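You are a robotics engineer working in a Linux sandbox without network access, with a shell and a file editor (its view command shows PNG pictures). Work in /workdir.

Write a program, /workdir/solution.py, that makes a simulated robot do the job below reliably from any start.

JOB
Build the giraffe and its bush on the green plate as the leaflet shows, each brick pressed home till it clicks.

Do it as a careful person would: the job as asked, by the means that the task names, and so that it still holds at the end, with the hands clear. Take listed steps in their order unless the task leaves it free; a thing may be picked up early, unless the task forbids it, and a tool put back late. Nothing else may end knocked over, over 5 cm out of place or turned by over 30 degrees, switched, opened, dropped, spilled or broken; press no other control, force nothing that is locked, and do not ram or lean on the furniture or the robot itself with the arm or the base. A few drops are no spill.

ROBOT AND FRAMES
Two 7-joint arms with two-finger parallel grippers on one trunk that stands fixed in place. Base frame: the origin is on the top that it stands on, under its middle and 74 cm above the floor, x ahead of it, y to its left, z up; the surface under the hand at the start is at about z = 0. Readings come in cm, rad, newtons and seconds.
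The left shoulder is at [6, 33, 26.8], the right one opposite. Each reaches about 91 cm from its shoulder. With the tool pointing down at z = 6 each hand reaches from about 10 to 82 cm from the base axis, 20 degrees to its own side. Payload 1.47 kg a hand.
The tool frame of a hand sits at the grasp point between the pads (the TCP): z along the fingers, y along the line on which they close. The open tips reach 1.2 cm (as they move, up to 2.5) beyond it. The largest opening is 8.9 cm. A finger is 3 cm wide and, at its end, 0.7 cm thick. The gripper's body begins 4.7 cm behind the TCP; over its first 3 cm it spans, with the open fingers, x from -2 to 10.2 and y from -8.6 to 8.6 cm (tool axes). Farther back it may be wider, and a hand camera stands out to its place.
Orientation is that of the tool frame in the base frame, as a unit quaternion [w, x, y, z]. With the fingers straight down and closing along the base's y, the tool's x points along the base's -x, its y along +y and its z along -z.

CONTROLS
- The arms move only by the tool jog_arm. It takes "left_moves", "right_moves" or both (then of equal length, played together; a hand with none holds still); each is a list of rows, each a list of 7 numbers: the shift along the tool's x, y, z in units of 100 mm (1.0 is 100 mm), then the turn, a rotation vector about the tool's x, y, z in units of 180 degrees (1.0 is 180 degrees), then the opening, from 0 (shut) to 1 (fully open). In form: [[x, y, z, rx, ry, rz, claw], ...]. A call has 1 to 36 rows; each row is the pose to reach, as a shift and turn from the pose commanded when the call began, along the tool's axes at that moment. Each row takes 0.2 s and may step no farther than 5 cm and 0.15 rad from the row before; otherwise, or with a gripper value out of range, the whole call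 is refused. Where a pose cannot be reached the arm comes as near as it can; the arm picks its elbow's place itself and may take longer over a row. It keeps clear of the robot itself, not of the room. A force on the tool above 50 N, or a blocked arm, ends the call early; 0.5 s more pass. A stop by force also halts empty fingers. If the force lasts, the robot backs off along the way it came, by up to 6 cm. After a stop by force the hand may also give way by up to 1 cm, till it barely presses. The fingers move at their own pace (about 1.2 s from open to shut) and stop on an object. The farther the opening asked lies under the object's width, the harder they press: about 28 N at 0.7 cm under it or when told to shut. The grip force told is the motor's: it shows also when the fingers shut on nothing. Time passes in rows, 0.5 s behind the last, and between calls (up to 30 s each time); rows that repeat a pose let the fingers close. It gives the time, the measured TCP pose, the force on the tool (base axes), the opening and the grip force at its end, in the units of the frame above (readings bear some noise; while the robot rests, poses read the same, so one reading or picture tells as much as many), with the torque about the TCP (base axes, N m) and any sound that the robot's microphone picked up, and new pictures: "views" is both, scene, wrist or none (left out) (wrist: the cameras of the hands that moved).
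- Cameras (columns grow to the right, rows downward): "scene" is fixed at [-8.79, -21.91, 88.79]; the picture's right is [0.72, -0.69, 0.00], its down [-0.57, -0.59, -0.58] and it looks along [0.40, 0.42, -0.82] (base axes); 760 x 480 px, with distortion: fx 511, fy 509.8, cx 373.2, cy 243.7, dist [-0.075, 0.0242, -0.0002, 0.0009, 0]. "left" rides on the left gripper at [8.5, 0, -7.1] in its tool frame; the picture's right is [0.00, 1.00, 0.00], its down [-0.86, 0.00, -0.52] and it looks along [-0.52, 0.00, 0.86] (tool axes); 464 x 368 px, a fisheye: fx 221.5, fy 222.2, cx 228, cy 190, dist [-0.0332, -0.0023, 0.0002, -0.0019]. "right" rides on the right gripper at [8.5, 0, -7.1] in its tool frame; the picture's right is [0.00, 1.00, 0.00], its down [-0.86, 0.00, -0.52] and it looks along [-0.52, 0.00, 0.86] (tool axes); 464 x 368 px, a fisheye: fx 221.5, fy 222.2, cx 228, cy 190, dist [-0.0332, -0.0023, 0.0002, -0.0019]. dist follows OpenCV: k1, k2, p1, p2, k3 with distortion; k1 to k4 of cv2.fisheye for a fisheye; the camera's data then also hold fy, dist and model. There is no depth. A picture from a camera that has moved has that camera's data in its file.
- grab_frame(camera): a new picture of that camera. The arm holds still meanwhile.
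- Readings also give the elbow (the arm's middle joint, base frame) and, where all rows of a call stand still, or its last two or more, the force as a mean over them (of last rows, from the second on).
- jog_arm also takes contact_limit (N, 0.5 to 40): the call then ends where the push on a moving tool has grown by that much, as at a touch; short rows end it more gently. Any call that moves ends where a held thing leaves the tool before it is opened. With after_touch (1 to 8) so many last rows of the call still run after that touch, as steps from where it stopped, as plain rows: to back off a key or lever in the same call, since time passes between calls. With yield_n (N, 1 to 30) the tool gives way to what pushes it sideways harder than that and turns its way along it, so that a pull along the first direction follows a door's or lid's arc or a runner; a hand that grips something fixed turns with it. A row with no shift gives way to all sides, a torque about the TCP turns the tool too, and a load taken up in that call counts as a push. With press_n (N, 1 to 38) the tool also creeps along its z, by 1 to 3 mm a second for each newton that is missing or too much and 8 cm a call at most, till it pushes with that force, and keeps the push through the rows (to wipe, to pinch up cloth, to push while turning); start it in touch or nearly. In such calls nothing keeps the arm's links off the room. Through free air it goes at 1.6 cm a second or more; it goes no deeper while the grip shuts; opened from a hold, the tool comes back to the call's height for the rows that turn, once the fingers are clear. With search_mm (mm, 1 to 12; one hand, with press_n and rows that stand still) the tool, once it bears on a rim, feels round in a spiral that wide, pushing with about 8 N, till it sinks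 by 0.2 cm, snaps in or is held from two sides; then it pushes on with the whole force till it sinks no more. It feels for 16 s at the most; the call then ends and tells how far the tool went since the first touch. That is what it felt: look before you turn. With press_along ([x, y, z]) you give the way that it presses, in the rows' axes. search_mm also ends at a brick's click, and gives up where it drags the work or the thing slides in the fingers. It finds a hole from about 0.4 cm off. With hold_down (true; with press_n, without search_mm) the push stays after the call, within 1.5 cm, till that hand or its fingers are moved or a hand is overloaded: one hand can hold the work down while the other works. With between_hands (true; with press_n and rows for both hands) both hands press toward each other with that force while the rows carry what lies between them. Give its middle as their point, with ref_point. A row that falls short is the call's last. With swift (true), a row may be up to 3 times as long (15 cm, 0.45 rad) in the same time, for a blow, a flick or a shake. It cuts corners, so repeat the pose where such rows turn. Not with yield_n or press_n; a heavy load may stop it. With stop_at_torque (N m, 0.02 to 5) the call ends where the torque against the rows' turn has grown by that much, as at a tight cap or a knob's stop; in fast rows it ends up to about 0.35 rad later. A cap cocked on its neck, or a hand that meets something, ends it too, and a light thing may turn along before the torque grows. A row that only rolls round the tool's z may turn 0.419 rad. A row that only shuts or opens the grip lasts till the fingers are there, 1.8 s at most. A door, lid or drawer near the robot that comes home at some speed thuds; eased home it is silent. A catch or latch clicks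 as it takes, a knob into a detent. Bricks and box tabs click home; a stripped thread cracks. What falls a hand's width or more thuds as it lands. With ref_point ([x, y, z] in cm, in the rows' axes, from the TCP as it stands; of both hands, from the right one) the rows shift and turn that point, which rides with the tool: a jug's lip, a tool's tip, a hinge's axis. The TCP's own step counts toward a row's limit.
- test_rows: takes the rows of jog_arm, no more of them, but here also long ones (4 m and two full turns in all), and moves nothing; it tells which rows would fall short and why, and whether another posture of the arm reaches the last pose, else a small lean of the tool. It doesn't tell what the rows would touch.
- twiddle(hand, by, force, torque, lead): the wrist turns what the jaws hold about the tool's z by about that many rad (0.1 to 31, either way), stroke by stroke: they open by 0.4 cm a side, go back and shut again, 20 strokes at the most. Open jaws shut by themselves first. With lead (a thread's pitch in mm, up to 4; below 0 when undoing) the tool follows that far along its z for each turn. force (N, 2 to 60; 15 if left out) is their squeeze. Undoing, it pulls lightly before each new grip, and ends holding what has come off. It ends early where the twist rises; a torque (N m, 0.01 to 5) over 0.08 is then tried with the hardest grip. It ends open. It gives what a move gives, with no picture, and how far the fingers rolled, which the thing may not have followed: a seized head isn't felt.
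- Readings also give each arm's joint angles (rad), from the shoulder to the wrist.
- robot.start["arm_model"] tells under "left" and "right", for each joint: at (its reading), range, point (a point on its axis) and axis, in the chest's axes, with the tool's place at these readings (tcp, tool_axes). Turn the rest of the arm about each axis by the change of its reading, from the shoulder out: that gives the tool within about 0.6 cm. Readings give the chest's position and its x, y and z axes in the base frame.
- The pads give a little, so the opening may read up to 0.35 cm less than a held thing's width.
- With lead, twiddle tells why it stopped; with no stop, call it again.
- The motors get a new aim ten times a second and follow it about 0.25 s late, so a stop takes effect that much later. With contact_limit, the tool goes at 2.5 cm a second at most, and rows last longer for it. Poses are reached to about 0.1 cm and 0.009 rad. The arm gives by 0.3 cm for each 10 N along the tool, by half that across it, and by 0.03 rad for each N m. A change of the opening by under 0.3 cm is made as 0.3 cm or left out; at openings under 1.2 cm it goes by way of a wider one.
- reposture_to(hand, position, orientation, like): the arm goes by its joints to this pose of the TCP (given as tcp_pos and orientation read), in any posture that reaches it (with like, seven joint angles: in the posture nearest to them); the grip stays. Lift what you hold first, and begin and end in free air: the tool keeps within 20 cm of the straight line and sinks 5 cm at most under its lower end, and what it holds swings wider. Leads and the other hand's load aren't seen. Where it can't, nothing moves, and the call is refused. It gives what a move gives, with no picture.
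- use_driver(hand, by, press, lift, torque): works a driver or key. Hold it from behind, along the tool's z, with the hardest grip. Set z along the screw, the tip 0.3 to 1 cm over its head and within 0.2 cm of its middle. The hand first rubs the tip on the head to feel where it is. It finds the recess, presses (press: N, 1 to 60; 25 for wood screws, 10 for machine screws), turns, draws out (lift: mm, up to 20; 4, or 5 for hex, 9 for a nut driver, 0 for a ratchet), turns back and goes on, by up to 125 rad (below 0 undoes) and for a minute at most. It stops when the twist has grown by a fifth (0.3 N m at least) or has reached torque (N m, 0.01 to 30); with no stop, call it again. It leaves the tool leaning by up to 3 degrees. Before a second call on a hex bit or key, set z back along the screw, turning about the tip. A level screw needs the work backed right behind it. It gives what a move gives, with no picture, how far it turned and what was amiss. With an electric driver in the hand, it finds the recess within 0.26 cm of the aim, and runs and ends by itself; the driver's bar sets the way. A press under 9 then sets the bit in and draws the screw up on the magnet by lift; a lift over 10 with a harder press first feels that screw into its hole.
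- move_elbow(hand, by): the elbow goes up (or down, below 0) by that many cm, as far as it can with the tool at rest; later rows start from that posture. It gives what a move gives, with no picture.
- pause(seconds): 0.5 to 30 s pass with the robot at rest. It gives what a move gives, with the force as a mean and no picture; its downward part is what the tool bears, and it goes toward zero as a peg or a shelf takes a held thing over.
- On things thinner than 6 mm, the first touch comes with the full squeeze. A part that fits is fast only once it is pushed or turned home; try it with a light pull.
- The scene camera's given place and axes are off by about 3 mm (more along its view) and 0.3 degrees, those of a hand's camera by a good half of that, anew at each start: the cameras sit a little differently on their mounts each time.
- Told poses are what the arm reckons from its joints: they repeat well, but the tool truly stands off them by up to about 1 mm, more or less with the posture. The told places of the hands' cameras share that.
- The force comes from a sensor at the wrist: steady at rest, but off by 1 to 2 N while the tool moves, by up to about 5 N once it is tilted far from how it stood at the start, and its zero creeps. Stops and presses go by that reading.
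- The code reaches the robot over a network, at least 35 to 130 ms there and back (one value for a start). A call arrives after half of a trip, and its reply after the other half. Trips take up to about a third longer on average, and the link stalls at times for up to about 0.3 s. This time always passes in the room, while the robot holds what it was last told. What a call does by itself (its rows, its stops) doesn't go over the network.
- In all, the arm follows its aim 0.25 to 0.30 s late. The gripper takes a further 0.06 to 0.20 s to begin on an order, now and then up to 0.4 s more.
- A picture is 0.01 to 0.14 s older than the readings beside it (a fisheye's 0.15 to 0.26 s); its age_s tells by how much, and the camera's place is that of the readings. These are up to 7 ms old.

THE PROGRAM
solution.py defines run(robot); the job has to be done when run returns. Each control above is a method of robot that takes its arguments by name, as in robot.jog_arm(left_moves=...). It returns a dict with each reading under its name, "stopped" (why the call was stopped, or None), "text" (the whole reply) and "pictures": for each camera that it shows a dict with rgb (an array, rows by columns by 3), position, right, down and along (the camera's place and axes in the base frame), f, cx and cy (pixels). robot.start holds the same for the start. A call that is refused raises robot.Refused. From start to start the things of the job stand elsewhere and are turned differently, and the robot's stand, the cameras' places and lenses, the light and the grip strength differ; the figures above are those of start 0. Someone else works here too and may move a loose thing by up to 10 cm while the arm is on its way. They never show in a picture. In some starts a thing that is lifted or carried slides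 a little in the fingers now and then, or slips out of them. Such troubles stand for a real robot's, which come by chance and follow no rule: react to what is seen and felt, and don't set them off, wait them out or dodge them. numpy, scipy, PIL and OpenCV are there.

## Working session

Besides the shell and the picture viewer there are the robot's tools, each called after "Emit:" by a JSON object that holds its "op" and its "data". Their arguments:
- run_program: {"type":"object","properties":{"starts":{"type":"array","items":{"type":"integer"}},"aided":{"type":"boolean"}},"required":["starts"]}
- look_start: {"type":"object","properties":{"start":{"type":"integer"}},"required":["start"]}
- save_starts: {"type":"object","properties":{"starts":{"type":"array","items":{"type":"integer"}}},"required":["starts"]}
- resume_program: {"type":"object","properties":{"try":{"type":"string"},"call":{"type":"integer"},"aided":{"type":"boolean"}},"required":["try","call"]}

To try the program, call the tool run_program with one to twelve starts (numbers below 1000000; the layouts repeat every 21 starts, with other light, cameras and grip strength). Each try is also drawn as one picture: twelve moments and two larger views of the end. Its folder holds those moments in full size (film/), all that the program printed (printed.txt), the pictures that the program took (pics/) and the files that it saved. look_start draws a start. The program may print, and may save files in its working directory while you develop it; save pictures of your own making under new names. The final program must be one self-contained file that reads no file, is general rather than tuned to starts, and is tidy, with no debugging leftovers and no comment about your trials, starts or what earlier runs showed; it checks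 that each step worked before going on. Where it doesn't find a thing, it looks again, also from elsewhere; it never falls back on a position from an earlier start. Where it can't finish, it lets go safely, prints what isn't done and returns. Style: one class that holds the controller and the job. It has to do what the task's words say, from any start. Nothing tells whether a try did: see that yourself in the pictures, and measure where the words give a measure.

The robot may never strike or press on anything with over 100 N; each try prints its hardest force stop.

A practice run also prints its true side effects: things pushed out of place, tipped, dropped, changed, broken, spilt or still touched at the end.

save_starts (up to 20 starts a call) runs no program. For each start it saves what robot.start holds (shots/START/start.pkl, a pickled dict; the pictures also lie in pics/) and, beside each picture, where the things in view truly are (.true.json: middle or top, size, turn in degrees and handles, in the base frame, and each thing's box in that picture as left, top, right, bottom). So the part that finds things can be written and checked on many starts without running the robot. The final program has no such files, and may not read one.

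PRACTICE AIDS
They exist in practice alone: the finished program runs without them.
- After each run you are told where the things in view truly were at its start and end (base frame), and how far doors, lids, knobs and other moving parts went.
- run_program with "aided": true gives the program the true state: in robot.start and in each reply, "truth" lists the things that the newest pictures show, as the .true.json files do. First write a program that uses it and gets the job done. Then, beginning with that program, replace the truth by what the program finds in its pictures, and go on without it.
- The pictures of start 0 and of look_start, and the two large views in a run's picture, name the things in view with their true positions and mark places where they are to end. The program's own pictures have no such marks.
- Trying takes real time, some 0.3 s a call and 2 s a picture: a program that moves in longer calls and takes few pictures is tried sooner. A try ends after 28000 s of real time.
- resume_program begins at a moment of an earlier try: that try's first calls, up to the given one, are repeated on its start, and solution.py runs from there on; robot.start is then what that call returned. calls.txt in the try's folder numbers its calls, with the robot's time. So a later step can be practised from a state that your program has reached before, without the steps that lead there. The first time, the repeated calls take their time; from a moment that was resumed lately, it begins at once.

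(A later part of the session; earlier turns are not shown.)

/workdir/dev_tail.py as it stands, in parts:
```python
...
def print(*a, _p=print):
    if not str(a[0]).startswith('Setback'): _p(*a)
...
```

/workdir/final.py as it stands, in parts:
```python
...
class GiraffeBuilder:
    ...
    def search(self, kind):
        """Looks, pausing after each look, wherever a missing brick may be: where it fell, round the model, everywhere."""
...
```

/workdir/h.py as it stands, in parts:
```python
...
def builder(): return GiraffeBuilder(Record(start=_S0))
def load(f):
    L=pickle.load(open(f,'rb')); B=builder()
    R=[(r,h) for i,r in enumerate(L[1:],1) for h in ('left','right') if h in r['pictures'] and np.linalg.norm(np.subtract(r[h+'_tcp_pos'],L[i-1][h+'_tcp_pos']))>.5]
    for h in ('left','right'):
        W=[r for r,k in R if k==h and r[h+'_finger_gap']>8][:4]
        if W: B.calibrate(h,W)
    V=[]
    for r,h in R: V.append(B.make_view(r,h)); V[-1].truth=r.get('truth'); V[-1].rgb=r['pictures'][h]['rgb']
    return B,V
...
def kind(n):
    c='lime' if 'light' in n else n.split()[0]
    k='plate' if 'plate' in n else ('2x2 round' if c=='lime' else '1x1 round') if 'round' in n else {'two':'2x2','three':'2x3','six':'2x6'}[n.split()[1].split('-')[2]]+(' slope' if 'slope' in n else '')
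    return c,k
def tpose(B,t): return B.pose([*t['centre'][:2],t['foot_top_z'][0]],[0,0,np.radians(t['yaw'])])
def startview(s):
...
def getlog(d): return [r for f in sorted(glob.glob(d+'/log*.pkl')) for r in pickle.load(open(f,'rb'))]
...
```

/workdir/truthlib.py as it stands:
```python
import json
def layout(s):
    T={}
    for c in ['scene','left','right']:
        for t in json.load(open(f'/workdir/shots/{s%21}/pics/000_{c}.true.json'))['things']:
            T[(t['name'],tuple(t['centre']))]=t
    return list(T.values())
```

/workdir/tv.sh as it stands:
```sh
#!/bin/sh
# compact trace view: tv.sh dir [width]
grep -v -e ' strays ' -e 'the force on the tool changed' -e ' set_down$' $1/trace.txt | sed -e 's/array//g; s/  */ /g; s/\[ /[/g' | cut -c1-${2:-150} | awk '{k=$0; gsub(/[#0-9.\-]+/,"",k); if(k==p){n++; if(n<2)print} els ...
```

```bash
cd /workdir; ./tv.sh runs/022_start116 150 | sed -n '/STEP 12/,$p' | head -48; grep -n '!!' runs/022_start1{08,10,12,13,14}/trace.txt runs/022_start108/trace.txt runs/022_start11[0234]/trace.txt 2>/dev/null | sort -u | cut -c6-130
```

```text
#530 t838.7 cpu42 STEP 12 orange 2x2
 #534 move left o2x2 [21.66 33.2 0. ] tilt0.0 m2.24 rg19 r16 psi-21 p-15 gap4.7 cost18.6 ROUGH [-0.26 0. 0. ]
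 #546 move left o2x2 [30.49 33.01 0. ] tilt0.0 m2.22 rg19 r24 psi-0 p0 gap4.7 cost0.8 r32 psi41 p0
 #554 aim [0.04 -0.2 3.85] [0.03 -0.23 -0.1 ] held [0.11 0.01 3.33] (0.68, 0.62)
 #556 aim [-0.02 0.02 0.72] [0.03 -0.23 0.07] held [0.11 0.01 3.33] (0.86, 0.61)
 #557 touch 0.23 F [0.1 1.6 6.3]
 #558 aim [0.32 0.01 0.6 ] [-0.16 0.32 0.07] held [-0.06 0.01 3.56] (0.8, 0.49)
 #559 aim [0.48 0.03 0.66] [-0.16 0.32 0.34] held [-0.06 0. 3.56] (0.81, 0.45)
 #560 aim [0.56 0.04 0.72] [0. -0.01 0.19] held [-0.06 0. 3.56] (0.78, 0.42)
   ...x3
!! #561 line_up: RuntimeError('the brick does not come to stand over its place')
 #561 RECOVER
 #571 gather {('orange', '2x2'): ([41., 33., 0.])}
#571 t898.1 cpu49 STEP 12 orange 2x2
 #573 move left o2x2 [41.16 33.05 0. ] tilt0.0 m2.19 rg19 r35 psi45 p-0 gap4.7 cost0.9 r34 psi40 p-0
 #581 aim [0.09 0.05 4.16] [0.07 0.35 0.09] held [-0.05 0. 3.11] (0.77, 0.65)
 #583 aim [-0.06 0.01 0.77] [0.16 -0.33 0.09] held [-0.04 0.01 3.11] (0.86, 0.65)
 #584 touch 0.23 F [-1.6 -0.5 6. ]
 #585 aim [0.15 0.03 0.83] [0.11 0.01 0.12] held [-0.24 0.01 3.35] (0.49, 0.62)
 #586 aim [0.02 -0.03 0.69] [0.11 0.01 0.08] held [-0.24 0.01 3.35] (0.52, 0.64)
 #587 rub dz -0.06 rad -0.07 tan -0.03 F [0.1 -1. 4.3]
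 #592 press 19.0 -> clk 1 sunk 0.19 Fz [4. 8. 9. 12. 19.] z [0. 0. -0.13 -0.16 -0.17] last [-0.03 0.06] lat 2.5
#594 t929.1 cpu50 STEP 13 yellow 2x3
 #599 move left y2x3 [17.48 -0.85 0. ] tilt0.0 m2.26 rg19 r35 psi38 p0 gap4.7 cost0.8 r34 psi40 p0
 #609 aim [-0.02 0.04 4.17] [0.23 0.03 -0.17] held [0.81 0.02 3.11] (0.7, 0.61)
 #611 aim [-0.06 -0.05 0.84] [0.11 0.01 -0.15] held [0.81 0.02 3.11] (0.64, 0.62)
 #612 touch 0.44 F [-3.3 0. 9.5]
!! #613 fit_held: RuntimeError('the brick has slid in the fingers')
 #613 RECOVER
 #623 gather {('yellow', '2x3'): ([21.5, 7.5, 0. ])}
#623 t968.3 cpu52 STEP 13 yellow 2x3
 #626 move left y2x3 [21.75 7.25 0. ] tilt0.0 m2.24 rg19 r29 psi-0 p-0 gap4.7 cost0.6 r34 psi39 p-0
 #635 aim [-0.01 -0.02 4.26] [-0.1 -0.13 -0.04] held [0.8 0.01 3.01] (0.8, 0.59)
 #637 aim [0.01 -0.05 0.85] [0.01 -0.11 -0.18] held [0.79 0.02 3.01] (0.77, 0.6)
 #638 touch 0.48 F [-4.2 0.4 10.4]
!! #639 fit_held: RuntimeError('the brick has slid in the fingers')
 #639 RECOVER
 #649 gather {('yellow', '2x3'): ([20. , 10.5, 0. ])}
#649 t1004.6 cpu55 STEP 13 yellow 2x3
 #652 move left y2x3 [20.16 10.16 0. ] tilt0.0 m2.26 rg19 r26 psi0 p0 gap4.7 cost0.6 r34 psi40 p0
 #661 aim [-0.06 -0.12 4.15] [-0.21 -0.15 -0.17] held [0.74 0.01 3.08] (0.75, 0.6)
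 #663 aim [0.04 -0.09 0.78] [-0.2 -0.26 -0.33] held [0.74 0.02 3.08] (0.69, 0.58)
 #664 touch 0.40 F [-3.4 -0.4 8.8]
!! #665 fit_held: RuntimeError('the brick has slid in the fingers')
 #665 RECOVER
 #675 gather {('yellow', '2x3'): ([20. , 10.5, 0. ])}
#675 t1041.8 cpu57 STEP 13 yellow 2x3
 #678 move left y2x3 [20.18 10.3 0. ] tilt0.0 m2.18 rg19 r26 psi-0 p0 gap4.7 cost0.6 r34 psi39 p0
022_start108/trace.txt:12:!! #52 jog: RuntimeError('the brick has slipped out of the fingers')
022_start110/trace.txt:80:!! #301 jog: RuntimeError('the brick has slipped out of the fingers')
022_start112/trace.txt:189:!! #550 line_up: RuntimeError('the brick does not come to stand over its place')
022_start112/trace.txt:197:!! #573 fit_held: RuntimeError('the brick has slid in the fingers')
022_start112/trace.txt:210:!! #598 line_up: RuntimeError('the brick does not come to stand over its place')
022_start112/trace.txt:222:!! #623 line_up: RuntimeError('the brick does not come to stand over its place')
022_start112/trace.txt:237:!! #665 line_up: RuntimeError('the brick does not come to stand over its place')
022_start113/trace.txt:106:!! #361 jog: RuntimeError('the brick has slipped out of the fingers')
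022_start113/trace.txt:78:!! #290 fetch: RuntimeError('no yellow 2x2 slope brick is to be found or got at')
022_start113/trace.txt:83:!! #292 fetch: RuntimeError('no yellow 2x2 slope brick is to be found or got at')
022_start113/trace.txt:86:!! #294 fetch: RuntimeError('no yellow 2x2 slope brick is to be found or got at')
022_start113/trace.txt:89:!! #296 fetch: RuntimeError('no yellow 2x2 slope brick is to be found or got at')
022_start114/trace.txt:143:!! #559 fit_held: RuntimeError('the brick has slid in the fingers')
```

```bash
cd /workdir; cat > tt.py <<'E'
"""tt.py run from to [name filter]: tool, force and truth of the held brick / top of the model"""
from h import *
L=getlog(glob.glob('runs/*'+sys.argv[1])[-1]); a,b=map(int,sys.argv[2:4]); B=builder()
for r in L:
    if a<=r['n']<=b and r['call']=='jog_arm':
        h=r['state']['hand']; p=np.array(r[h+'_tcp_pos']); T=[t for t in r.get('truth') or [] if np.linalg.norm(np.subtract(t['centre'],p))<(float(sys.argv[4]) if len(sys.argv)>4 else 4.5)]
        print(r['n'],p,r[h+'_force'],r[h+'_finger_gap'],'CLICK'*('click' in r['text']),' '.join('%s%s%s%s'%(kind(t['name'])[0][0],kind(t['name'])[1],t['centre'],t['foot_top_z']) for t in sorted(T,key=lambda t:-t['centre'][2])).replace(', ',','))
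E
python tt.py 022_start116 554 561 | cut -c1-170; python tt.py 022_start116 583 593| cut -c1-170;  ./tv.sh runs/022_start116 150 | sed -n '/STEP 11/,/STEP 12/p' | tail -7
```

```text
554 [35.08 18.61 19.4 ] [-0.7, 0.3, -0.4] 3.15  o2x2[35.2,18.6,17.1][15.9,18.3]
555 [35.1  18.84 16.25] [-0.2, -0.1, 0.0] 3.15  o2x2[35.3,18.8,14.0][12.8,15.1]
556 [35.08 18.85 16.25] [-0.2, -0.2, 0.0] 3.15  o2x2[35.2,18.9,14.0][12.8,15.1]
557 [35.15 18.99 16.13] [-0.1, 1.4, 6.3] 3.15  o2x2[35.3,19.0,13.9][12.7,15.1] y2x2[35.2,19.0,11.7][10.5,12.9]
558 [35.18 18.83 16.43] [-0.7, 0.0, -1.3] 3.15  o2x2[35.3,18.8,14.1][12.9,15.4]
559 [35.49 18.96 16.52] [-0.5, 0.0, -1.0] 3.15  o2x2[35.6,19.0,14.3][13.0,15.5]
560 [35.99 19.06 16.59] [-0.7, -0.2, -1.1] 3.15  o2x2[36.1,19.1,14.3][13.1,15.5] y2x2[36.1,19.1,12.1][10.8,13.3]
561 [36.53 19.13 16.59] [-0.7, -0.1, -0.9] 3.15  o2x2[36.7,19.1,14.3][13.1,15.5] y2x2[36.7,19.1,12.1][10.8,13.3]
583 [36.78 19.35 16.1 ] [-0.3, 0.2, -0.2] 3.15  o2x2[36.9,19.3,14.2][13.0,15.4] y2x2[36.8,19.3,11.7][10.5,12.9]
584 [36.74 19.52 15.93] [-1.9, -0.3, 5.8] 3.15  o2x2[36.8,19.5,14.0][12.8,15.2] y2x2[36.8,19.3,11.6][10.4,12.9]
585 [36.87 19.36 16.34] [-0.6, 0.2, -0.4] 3.15  o2x2[37.0,19.4,14.4][13.2,15.6]
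586 [37.01 19.37 16.25] [-0.7, 0.1, -0.3] 3.15  o2x2[37.1,19.4,14.3][13.1,15.5]
587 [36.94 19.4  15.87] [-0.2, -0.8, 4.1] 3.15  o2x2[37.1,19.4,14.0][12.8,15.1] y2x2[36.8,19.3,11.6][10.4,12.8]
588 [36.95 19.41 15.87] [-2.0, -0.2, 8.1] 3.15  o2x2[37.1,19.4,13.9][12.8,15.1] y2x2[36.8,19.3,11.6][10.4,12.8]
589 [36.91 19.43 15.74] [-0.7, -0.1, 8.6] 3.15  o2x2[37.0,19.4,13.8][12.6,15.0] y2x2[36.8,19.3,11.5][10.3,12.7]
590 [36.9  19.45 15.71] [0.8, 1.1, 12.3] 3.15  o2x2[37.0,19.4,13.8][12.6,15.0] y2x2[36.8,19.3,11.4][10.2,12.6]
591 [36.91 19.46 15.7 ] [-1.8, 2.2, 18.6] 3.15 CLICK o2x2[37.0,19.4,13.8][12.6,15.0] y2x2[36.8,19.3,11.4][10.2,12.6]
592 [36.87 19.48 15.68] [-0.1, -0.5, 0.5] 3.15  o2x2[37.0,19.5,13.8][12.6,14.9] y2x2[36.8,19.3,11.4][10.2,12.6]
593 [36.87 19.48 15.68] [-0.5, 0.0, -0.2] 3.96  o2x2[37.0,19.5,13.8][12.6,14.9] y2x2[36.8,19.3,11.4][10.2,12.6]
 #521 rub dz -0.01 rad -0.03 tan -0.05 F [-0.8 -1.4 5. ]
 #522 aim [0.04 0.04 0.72] [0.23 0.02 -0.23] held [-0.06 -0. 3.2 ] (0.65, 0.63)
 #523 rub dz -0.02 rad 0.01 tan -0.05 F [-0.3 -1.3 4.5]
 #524 aim [0. 0.03 0.76] [0.1 0.12 -0.23] held [-0.06 -0. 3.2 ] (0.64, 0.63)
 #525 rub dz -0.11 rad -0.04 tan -0.06 F [0.2 -1. 2.5]
 #528 press 19.0 -> clk 1 sunk 0.10 Fz [2. 6. 9.] z [0. -0.03 -0.1 ] last [-0.03 0.01] lat 1.3
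#530 t838.7 cpu42 STEP 12 orange 2x2
```

```bash
cd /workdir; ./tv.sh runs/022_start116 130 | sed -n '/STEP 10/,/STEP 12/p' | head -22; python tt.py 022_start116 512 529 6.3| cut -c1-150
```

```text
#391 t610.6 cpu30 STEP 10 orange 2x2
 #396 move left o2x2 [36.8 44.54 0. ] tilt0.0 m1.97 rg19 r33 psi-72 p0 gap4.7 cost1.8 r32 psi41 p0
 #404 aim [0.21 0.04 4.14] [0.14 -0.21 0.11] held [-0.1 0. 3.07] (0.65, 0.66)
 #406 aim [-0.03 0.01 0.73] [-0.34 -0.05 0.22] held [-0.09 0.01 3.07] (0.79, 0.72)
 #407 touch 0.25 F [-2.8 0.6 8.6]
 #408 aim [0.04 0.02 0.79] [-0.13 0.09 -0.17] held [-0.31 0.01 3.32] (0.54, 0.72)
 #409 rub dz -0.03 rad -0.03 tan -0.07 F [-0.5 -1.1 4.7]
 #410 aim [0.05 -0.01 0.76] [-0.13 0.09 -0.24] held [-0.31 0.01 3.32] (0.56, 0.73)
 #411 rub dz -0.04 rad -0.02 tan -0.07 F [-0.3 -1.1 4.7]
 #412 aim [0.03 0.01 0.78] [-0.13 0.09 -0.05] held [-0.31 0.01 3.32] (0.56, 0.72)
 #413 rub dz -0.03 rad -0.04 tan -0.04 F [-0.3 -1.1 4.5]
 #414 aim [0.04 -0.01 0.78] [-0.13 0.1 -0.18] held [-0.31 0.01 3.32] (0.56, 0.72)
 #415 rub dz -0.05 rad -0.00 tan -0.01 F [-1.7 0.1 5.5]
 #416 aim [0.03 -0.06 0.67] [-0.13 0.1 -0.2 ] held [-0.31 0.01 3.32] (0.56, 0.73)
 #417 rub dz -0.05 rad -0.05 tan -0.06 F [-1.9 0.3 5.6]
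 #418 aim [-0.04 0.09 0.75] [-0.13 0.1 0.21] held [-0.31 0.01 3.32] (0.55, 0.68)
 #419 rub dz -0.04 rad 0.00 tan -0.04 F [-0.7 -1.5 4.7]
 #420 aim [0. -0.02 0.75] [-0.13 0.1 0.32] held [-0.31 0.01 3.32] (0.55, 0.69)
!! #420 find_studs: RuntimeError('the brick does not find the studs')
 #420 RECOVER
 #432 gather {('orange', '2x2'): ([23., 6., 0.])}
#432 t683.5 cpu33 STEP 10 orange 2x2
512 [40.99 33.01 14.97] [-1.0, 0.0, -0.9] 3.15  y2x2[41.1,33.1,13.0][11.9,14.2]
514 [35.12 18.78 17.58] [-0.6, 0.4, -0.3] 3.15  y2x2[35.3,18.8,15.7][14.5,16.9]
515 [35.23 18.98 14.17] [-0.4, 0.2, -0.1] 3.15  y2x2[35.4,19.0,12.3][11.1,13.4] o2x2[35.2,18.9,9.6][8.4,10.8] y2x2 slope[32.1,18.1,9.5][8.3,10.7]
516 [35.22 18.98 14.17] [-0.5, 0.3, -0.3] 3.15  y2x2[35.4,19.0,12.3][11.1,13.4] o2x2[35.2,18.9,9.6][8.4,10.8] y2x2 slope[32.1,18.1,9.5][8.3,10.7]
517 [35.21 19.14 13.81] [-1.2, 0.9, 3.7] 3.15  y2x2[35.4,19.2,11.9][10.7,13.1] o2x2[35.2,18.9,9.6][8.4,10.7] y2x2 slope[32.1,18.1,9.5][8.3,10.7] y2x2[
518 [35.27 18.91 14.2 ] [-0.7, 0.3, -0.3] 3.15  y2x2[35.4,18.9,12.3][11.1,13.5] o2x2[35.2,18.9,9.6][8.4,10.7] y2x2 slope[32.1,18.1,9.5][8.3,10.7]
519 [35.24 18.92 13.8 ] [-0.7, -0.6, 4.4] 3.15  y2x2[35.4,18.9,11.9][10.7,13.1] o2x2[35.2,18.9,9.6][8.4,10.7] y2x2 slope[32.2,18.1,9.5][8.3,10.7] y2x2
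520 [35.25 18.99 14.2 ] [-0.6, 0.3, -0.1] 3.15  y2x2[35.4,19.0,12.3][11.1,13.5] o2x2[35.2,18.9,9.6][8.4,10.7] y2x2 slope[32.1,18.1,9.5][8.3,10.7]
521 [35.22 18.92 13.8 ] [-1.3, -1.1, 4.7] 3.15  y2x2[35.4,18.9,11.9][10.7,13.1] o2x2[35.3,18.9,9.6][8.4,10.7] y2x2 slope[32.2,18.1,9.5][8.3,10.7] y2x2
522 [35.24 19.01 14.18] [-0.5, 0.1, -0.3] 3.15  y2x2[35.4,19.0,12.3][11.1,13.4] o2x2[35.3,19.0,9.6][8.4,10.7] y2x2 slope[32.2,18.1,9.5][8.3,10.7]
523 [35.42 18.97 13.79] [-0.8, -1.0, 4.2] 3.15  y2x2[35.6,19.0,11.9][10.7,13.1] o2x2[35.3,18.9,9.5][8.4,10.7] y2x2 slope[32.2,18.1,9.5][8.3,10.7] y2x2
524 [35.28 18.97 14.22] [-0.5, 0.1, -0.3] 3.15  y2x2[35.4,19.0,12.3][11.1,13.5] o2x2[35.3,19.0,9.5][8.4,10.7] y2x2 slope[32.2,18.1,9.5][8.3,10.7]
525 [35.08 18.86 13.7 ] [-0.3, -0.7, 2.2] 3.15  y2x2[35.2,18.9,11.8][10.6,13.0] o2x2[35.2,18.9,9.5][8.4,10.7] y2x2 slope[32.2,18.0,9.5][8.3,10.7] y2x2
526 [35.08 18.87 13.67] [-1.5, -0.6, 5.9] 3.15  y2x2[35.2,18.9,11.8][10.6,12.9] o2x2[35.2,18.9,9.5][8.4,10.7] y2x2 slope[32.1,18.0,9.5][8.3,10.7] y2x2
527 [35.05 18.87 13.6 ] [-0.9, -0.2, 9.1] 3.15 CLICK y2x2[35.2,18.9,11.7][10.5,12.9] o2x2[35.2,18.9,9.5][8.3,10.7] y2x2 slope[32.1,18.0,9.5][8.3,10.7]
528 [35.01 18.88 13.6 ] [-1.0, -0.1, 1.0] 3.15  y2x2[35.2,18.9,11.7][10.5,12.8] o2x2[35.2,18.9,9.5][8.3,10.7] y2x2 slope[32.1,18.0,9.5][8.3,10.7] y2x2
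529 [35.08 18.79 13.59] [-0.8, 0.1, -0.3] 3.96  y2x2[35.2,18.8,11.7][10.5,12.8] o2x2[35.2,18.8,9.5][8.3,10.7] y2x2 slope[32.1,18.0,9.5][8.3,10.7] y2x2
```

```bash
cd /workdir; ./tv.sh runs/022_start116 140 | sed -n '/STEP 8/,/STEP 10/p' | grep -v move | head -16;  ./tv.sh runs/022_start116 140 | sed -n '/#432 t/,/STEP 11/p' | grep -v -e move -e aim| head -22; python tt.py 022_start116 406 409 6.3| cut -c1-190
```

```text
#328 t517.9 cpu27 STEP 8 yellow 2x2
 #341 aim [0.04 -0.04 4.14] [0. -0. -0.09] held [-0.03 0.01 3.08] (0.78, 0.71)
 #343 aim [-0.07 0.08 0.7 ] [-0. -0. 0.] held [-0.02 0.01 3.08] (0.81, 0.76)
 #344 touch 0.08 F [-1.1 0.5 5.1]
 #345 rub dz -0.10 rad -0.05 tan -0.04 F [0.1 -0.8 2.8]
 #348 press 19.0 -> clk 1 sunk 0.13 Fz [3. 9. 10.] z [0. -0.08 -0.13] last [0. 0.04] lat 1.8
#350 t549.2 cpu28 STEP 9 yellow 2x2 slope
 #380 aim [0.01 -0.01 4.12] [-0.13 0.1 0.04] held [-0.01 0.01 3.08] (0.5, 0.64)
 #382 aim [0.01 -0.01 0.75] [-0.13 0.1 0.09] held [-0.01 0.01 3.08] (0.62, 0.64)
 #383 touch 0.05 F [-0.8 0.6 3.7]
 #384 rub dz -0.11 rad -0.06 tan 0.04 F [0.7 0.8 2.5]
 #389 press 19.0 -> clk 1 sunk 0.32 Fz [2. 6. 10. 10. 15.] z [0. -0.02 -0.05 -0.25 -0.32] last [-0.04 0.01] lat 1.9
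#391 t610.6 cpu30 STEP 10 orange 2x2
#432 t683.5 cpu33 STEP 10 orange 2x2
 #445 touch 0.18 F [-2.3 0.4 6.8]
 #447 rub dz -0.02 rad -0.04 tan -0.07 F [-0.3 -1.5 4.4]
 #449 rub dz 0.00 rad -0.01 tan -0.04 F [-0.2 -1.5 4.3]
 #451 rub dz -0.03 rad 0.01 tan -0.07 F [-0.2 -1.3 4.4]
 #453 rub dz -0.10 rad -0.04 tan -0.06 F [-0.3 -1.2 2.5]
 #457 press 19.0 -> clk 1 sunk 0.40 Fz [2. 6. 9. 8.] z [0. -0.02 -0.15 -0.39] last [-0.01 0.02] lat 2.5
#459 t729.9 cpu35 STEP 11 yellow 2x2
406 [35.05 19.09 12.18] [-0.4, 0.3, -0.4] 3.15  o2x2[35.1,19.1,10.2][9.1,11.4] y2x2 slope[31.9,18.2,9.5][8.3,10.7] y2x2[35.0,19.0,7.8][6.6,9.0] o2x2[31.9,18.2,7.6][6.4,8.8]
407 [35.08 19.24 12.07] [-3.2, 0.9, 8.2] 3.15  o2x2[35.1,19.3,10.2][9.0,11.3] y2x2 slope[31.9,18.2,9.5][8.3,10.7] y2x2[35.0,19.0,7.8][6.6,9.0] o2x2[31.9,18.2,7.6][6.4,8.8]
408 [35.18 19.11 12.46] [-0.7, 0.3, -0.3] 3.15  o2x2[35.3,19.1,10.5][9.4,11.7] y2x2 slope[31.9,18.2,9.5][8.3,10.7] y2x2[35.0,19.0,7.8][6.6,9.0] o2x2[31.9,18.2,7.6][6.4,8.8]
409 [35.16 19.05 12.04] [-0.9, -0.8, 4.3] 3.15  o2x2[35.2,19.0,10.1][9.0,11.3] y2x2 slope[31.9,18.2,9.5][8.3,10.7] y2x2[35.0,19.0,7.8][6.6,9.0] o2x2[31.9,18.2,7.6][6.4,8.8]
```

```bash
cd /workdir; cat > ts.py <<'E'
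import sys,re,glob
for f in sorted(glob.glob('runs/%s_*/trace.txt'%sys.argv[1])):
    out=[]
    for l in open(f):
        if ' STEP ' in l: out.append('|%s:'%l.split('STEP ')[1].split()[0])
        elif ' touch ' in l and ' F ' in l and 'stopped' not in l:
            t=float(l.split('touch ')[1].split()[0]); out.append('t%.0f'%(t*100) if abs(t)>0.12 else '')
        elif ' rub ' in l: out.append('' if float(l.split('dz ')[1].split()[0])<-0.05 else 'r')
        elif ' press ' in l: m=re.search(r'press (\d+).*clk (\d+)\S* sunk (\S+)',l); out.append(('T' if int(m[1])>25 else '')+('%.0f'%(float(m[3])*100))+'c'*int(m[2])+' ')
        elif l.startswith('!!'): out.append('!')
    print(f.split('/')[1][9:],''.join(out).replace(' |','|'))
E
python ts.py 022; ./tv.sh runs/022_start116 140 | sed -n '/STEP 5/,/STEP 8/p' | grep -e press -e touch -e rub
```

```text
105 |0:32c|1:35c|2:33c|3:32c|4:30c|5:33 t-21T-1|6:r31c|7:30c|8:31c|9:28c|10:29c|11:33c|12:31c|13:33c|14:38c|15:32c|16:28c 
106 |0:30c|1:31c|2:32c|3:33c|4:26c|5:36c|6:35c|7:30c|8:32c|9:34c|10:33c|11:33c|12:30c|13:30c|14:rrr32c|15:r27c|16:29c 
107 |0:28c|1:31c|2:33c|3:30c|4:r35c|5:35c|6:36c|7:31c|8:31c|9:32c|10:33c|11:30c|12:29c|13:rrr28c|14:31|15:32c|16:r32c 
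108 |0:34c|1:!|1:34c|2:31c|3:30c|4:26c|5:34c|6:34c|7:t1434c|8:32c|9:t4532c|10:32c|11:35c|12:rrr35c|13:36c|14:r38c|15:r30c|16:rrr30c 
109 |0:32c|1:32c|2:32c|3:32c|4:31c|5:36c|6:31c|7:33c|8:34c|9:28c|10:34c|11:32c|12:33c|13:30c|14:r30 t-16T4 t-19T1|15:r23c|16:31c 
110 |0:r31c|1:33c|2:33c|3:32c|4:31c|5:36c|6:31c|7:33c|8:32c|9:!|9:32c|10:30c|11:33c|12:28c|13:34c|14:33 t-21T3c|15:t15rrr29c|16:t-2029c 
111 |0:t-16!!!!!!!!
112 |0:33c|1:27c|2:34c|3:37c|4:33c|5:33|6:rrr30c|7:26c|8:rrr30c|9:rrr33c|10:rrr28c|11:rrr31c|12:rrr32c|13:rrr35c|14:t-1332 t-20T1|15:rrr27c|16:!|16:!|16:!|16:!|16:!|16:27c 
113 |0:30c|1:32c|2:35c|3:33c|4:32c|5:36c|6:31c|7:32c|8:32c|9:!|9:!|9:!|9:!|9:t1330c|10:!|10:30c|11:33c|12:32c|13:r33c|14:t1334c|15:30c|16:32c 
114 |0:29c|1:33c|2:30c|3:30c|4:34c|5:32c|6:33c|7:33c|8:33c|9:32c|10:29c|11:32c|12:t-1331c|13:34c|14:36c|15:r30c|16:!|16:rrr31c 
115 |0:33c|1:29c|2:r28c|3:34c|4:30c|5:32c|6:t1430c|7:31c|8:30c|9:t1329c|10:30c|11:34c|12:32c|13:33c|14:rrr32|15:14c|16:28c 
116 |0:31c|1:29c|2:30c|3:29c|4:!|4:30c|5:|6:t30rrrrrr!|6:t26rrrrrr!|6:t19r39 T8c|7:rrr37c|8:13c|9:32c|10:t25rrrrrr!|10:t18rrr40c|11:!|11:r!|11:rrr10c|12:t23!|12:t2319c|13:t44!|13:t48!|13:t40!|13:t42!|13:t48rr28c|14:t23rrrrrr!|14:t43115 !!!|14:!|14:!
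 #175 touch 0.02 F [-0.5 0. 3.2]
 #176 rub dz -0.07 rad -0.07 tan -0.05 F [0.4 -0.9 2.5]
 #193 touch 0.30 F [-2.7 0.4 8.9]
 #196 rub dz -0.03 rad -0.07 tan -0.06 F [0.1 -0.2 4.8]
 #198 rub dz -0.04 rad -0.04 tan -0.06 F [-0.9 -0.9 5. ]
 #201 rub dz -0.01 rad 0.03 tan -0.01 F [-1.5 -1.3 5.1]
 #203 rub dz -0.04 rad -0.03 tan -0.05 F [0.1 -1. 2.7]
 #206 rub dz -0.02 rad 0.02 tan -0.02 F [-1.3 -1. 4.5]
 #208 rub dz -0.03 rad -0.00 tan -0.05 F [-0.9 -0.9 4.7]
 #232 touch 0.26 F [-2.1 1. 7.3]
 #234 rub dz -0.04 rad -0.01 tan -0.04 F [-0.3 -0.7 5. ]
 #236 rub dz -0.04 rad 0.01 tan -0.02 F [-0.1 -0.7 4.6]
 #238 rub dz -0.01 rad 0.03 tan -0.05 F [-0.7 -0.4 4.6]
 #240 rub dz -0.03 rad -0.01 tan -0.05 F [-0.8 -0.4 4.7]
 #242 rub dz -0.03 rad -0.00 tan -0.11 F [-0.6 -0.5 4.5]
 #244 rub dz -0.04 rad -0.02 tan -0.08 F [-2. 0.5 5.6]
 #269 touch 0.19 F [-2. -0.1 6.9]
 #271 rub dz -0.01 rad 0.03 tan -0.06 F [-0.3 -1.2 4.8]
 #273 rub dz -0.14 rad -0.03 tan -0.07 F [0.5 -0.5 3. ]
 #280 press 19.0 -> clk 0 sunk 0.39 Fz [3. 7. 9. 10. 15. 18. 19.] z [0. -0.02 -0.18 -0.35 -0.36 -0.37 -0.37] last [-0.06 0.03] lat 2.4
 #286 touch -0.11 F [-0.1 0.4 2.4]
 #293 press 30.0 -> clk 1 sunk 0.08 Fz [2. 9. 12. 18. 22. 25. 27.] z [0. -0.01 -0.01 -0.02 -0.03 -0.04 -0.1 ] last [0.01 -0.01] lat 2.6
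 #313 touch 0.12 F [-0.9 -0.7 4.1]
 #315 rub dz -0.01 rad -0.05 tan -0.08 F [-0.3 -1. 4.7]
 #317 rub dz -0.03 rad -0.06 tan -0.03 F [-1. -1.8 5. ]
 #319 rub dz -0.03 rad -0.04 tan -0.05 F [-1.3 -0.1 5.8]
 #321 rub dz -0.12 rad -0.05 tan 0.01 F [-0.6 -1.3 3.1]
 #326 press 19.0 -> clk 1 sunk 0.37 Fz [3. 8. 9. 10. 16.] z [0. -0.04 -0.15 -0.3 -0.37] last [-0.01 0.01] lat 2.4
```

```bash
cd /workdir; cat > tc.py <<'E'
from h import *
for d in sorted(glob.glob('runs/%s_*'%sys.argv[1])):
    L=getlog(d); c=[0]*18; 
    for r in L: c[r['state']['built']]+=r['text'].count('click')
    print(d[14:],''.join(map(str,c)),end='; ')
E
python tc.py 022; echo; ./tv.sh runs/022_start112 150 | sed -n '/STEP 15/,$p' | grep -v -e gather -e RECOVER | sed -n '7,30p'; ./tv.sh runs/022_start113 210 | sed -n '/STEP 9/,/survey/p' | head -9
```

```text
105 111111111111111110; 106 111111111111111110; 107 111111111111111110; 108 111111111111111110; 109 111111111111110110; 110 111111111111111110; 111 000000000000000000; 112 111111111111111110; 113 111111111111111110; 114 111111111111111110; 115 111111111111111110; 116 111111111111110000; 
 #521 aim [0.04 0.07 0.79] [-0. -0. 0.26] held [-0.17 -0. 3.1 ] (0.49, 0.52)
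 #522 rub dz -0.01 rad -0.04 tan 0.01 F [-0.5 0.4 4.8]
 #523 aim [0.01 0.02 0.76] [0. -0. -0.2] held [-0.17 -0. 3.1 ] (0.48, 0.53)
 #524 rub dz 0.01 rad -0.08 tan -0.00 F [-0.5 0.3 4.6]
 #525 aim [0.02 0.01 0.73] [0. -0. -0.19] held [-0.18 -0.01 3.1 ] (0.5, 0.53)
 #526 rub dz -0.14 rad -0.07 tan -0.04 F [0. -0.5 2.9]
 #529 press 19.0 -> clk 1 sunk 0.27 Fz [3. 3. 6.] z [0. -0.2 -0.27] last [-0.04 0.04] lat 1.1
#531 t910.2 cpu86 STEP 16 brown 1x1 round
 #537 move left b1x1 round [40.54 44.85 0. ] tilt0.0 m1.73 rg18 r36 psi-4 p-0 gap3.1 cost3.1 r29 psi-45 p-0
 #545 aim [0.05 0.05 4.08] [-0.09 0.24 0.15] held [0.68 -0. 3.11] (0.6, 0.49)
 #547 aim [0.2 -0.01 0.44] [-0.09 0.24 0.87] held [0.58 -0.01 3.36] (0.42, 0.51)
   ...x5
!! #550 line_up: RuntimeError('the brick does not come to stand over its place')
#560 t963.1 cpu98 STEP 16 brown 1x1 round
 #562 move left b1x1 round [30.94 23.84 0. ] tilt0.0 m1.73 rg18 r26 psi5 p0 gap3.1 cost3.3 r30 psi-49 p0
 #571 aim [0.18 0.08 4.11] [0.32 0. -0.28] held [0.63 -0. 3.13] (0.6, 0.49)
!! #573 fit_held: RuntimeError('the brick has slid in the fingers')
#583 t1002.8 cpu106 STEP 16 brown 1x1 round
 #585 move left b1x1 round [30.73 23.96 0. ] tilt0.0 m1.75 rg18 r26 psi5 p0 gap3.1 cost3.3 r30 psi-50 p0
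 #593 aim [0.26 0.09 4.12] [-0.08 -0.24 -0.11] held [0.74 -0. 3.07] (0.65, 0.48)
 #595 aim [0.18 -0.01 0.73] [0.24 0.08 0.61] held [0.67 -0. 3.07] (0.41, 0.49)
 #596 aim [0.19 -0.03 0.5 ] [0.32 0.16 0.71] held [0.64 -0. 3.32] (0.4, 0.51)
 #597 aim [0.33 -0.13 0.74] [-0.16 -0.16 1.06] held [0.5 -0. 3.32] (0.36, 0.49)
 #598 aim [0.37 -0.13 0.71] [-0.09 -0.24 1.51] held [0.48 0. 3.32] (0.47, 0.5)
#267 t426.9 cpu26 STEP 9 yellow 2x2 slope
 #278 move left o2x2 [17.02 35.68 0. ] tilt0.0 m2.10 rg19 r12 psi-1 p-25 gap4.7 cost19.3 ROUGH [-0.44 0. 0. ]
!! #290 fetch: RuntimeError('no yellow 2x2 slope brick is to be found or got at')
 #290 RECOVER
 #292 gather {('orange', '2x2'): ([35.35, 39.76, 0. ])}
#292 t467.8 cpu32 STEP 9 yellow 2x2 slope
!! #292 fetch: RuntimeError('no yellow 2x2 slope brick is to be found or got at')
 #292 RECOVER
#294 t471.2 cpu33 STEP 9 yellow 2x2 slope
```

```bash
cd /workdir; cat > /tmp/a.py <<'E'
import sys; sys.path.insert(0,'/workdir')
from h import *
import collections
C=collections.Counter()
for d in sorted(glob.glob('runs/022_*')):
    L=getlog(d)
    for r in L:
        for l in r['text'].split('\n'):
            if 'heard' in l or 'click' in l:
                C[l[:90]]+=1
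                if '116' in d and r['n']<560: print(r['n'],r['state']['built'],end='; ')
print(C)
E
python /tmp/a.py; ./tv.sh runs/022_start116 170 | sed -n '/STEP 4/,/STEP 6/p' | grep -v -e aim | head -14;  python tt.py 022_start116 174 178 6.3| cut -c1-190
```

```text
33 0; 54 1; 93 2; 115 3; 154 4; 176 5; 292 6; 325 7; 347 8; 388 9; 456 10; 469 11; 527 11; Counter({'heard: click': 182, 'heard: thud': 4, 'heard: pop': 1, 'heard: pop, click': 1})
#118 t191.3 cpu12 STEP 4 yellow 2x2
 #122 move left y2x2 [43.2 44.88 0. ] tilt0.0 m2.24 rg19 r39 psi-15 p-0 gap4.7 cost0.8 r32 psi-43 p-0
 #129 t205.2 stopped in row 4 (left hand): the held thing left the tool; the commanded pose is now the measured one [] [43.18 40.05 13.28] F [-0.1, -0.2, 0.2] gap 0.0
!! #129 jog: RuntimeError('the brick has slipped out of the fingers')
 #129 RECOVER
 #132 gather {('yellow', '2x2'): ([43.18, 40.05, 0. ])}
 #132 look_at [43.18 40.05 0. ] (24, 30, 35)
 #134 look_at [43.64 44.29 0. ] (12, 20, 30)
#136 t213.9 cpu14 STEP 4 yellow 2x2
 #138 move left y2x2 [43.59 44.28 0. ] tilt0.0 m2.18 rg19 r39 psi-16 p-0 gap4.7 cost0.8 r32 psi-43 p-0
 #150 touch -0.07 F [-0.7 0.4 3. ]
 #151 rub dz -0.09 rad -0.13 tan -0.02 F [-0.9 -0.2 3.6]
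 #155 press 19.0 -> clk 1 sunk 0.30 Fz [4. 8. 8. 12.] z [0. -0.05 -0.25 -0.3 ] last [-0.04 -0.02] lat 2.1
#157 t243.3 cpu16 STEP 5 yellow 2x6
174 [31.06 17.5   8.55] [-0.4, 0.0, 0.0] 3.15  y2x6[31.1,17.5,6.4][5.3,7.6] y2x2[28.0,16.3,3.8][2.6,4.9] y2x2[34.0,18.5,3.7][2.6,4.9]
175 [30.97 17.62  8.2 ] [-0.9, 0.0, 3.2] 3.15  y2x6[31.0,17.6,6.1][4.9,7.3] y2x2[28.0,16.3,3.8][2.6,4.9] y2x2[34.0,18.5,3.7][2.6,4.9]
176 [30.94 17.46  8.13] [0.0, -0.9, 2.5] 3.15 CLICK y2x6[31.0,17.4,6.0][4.8,7.2] y2x2[28.0,16.4,3.8][2.6,4.9] y2x2[34.0,18.5,3.7][2.6,4.9]
177 [30.95 17.45  7.93] [-0.2, 0.0, 0.1] 3.96  y2x6[31.0,17.4,6.0][4.8,7.2] y2x2[28.0,16.4,3.8][2.6,4.9] y2x2[34.0,18.5,3.7][2.6,4.9]
178 [30.93 17.45 13.16] [-0.3, -0.1, 0.1] 3.96  
```

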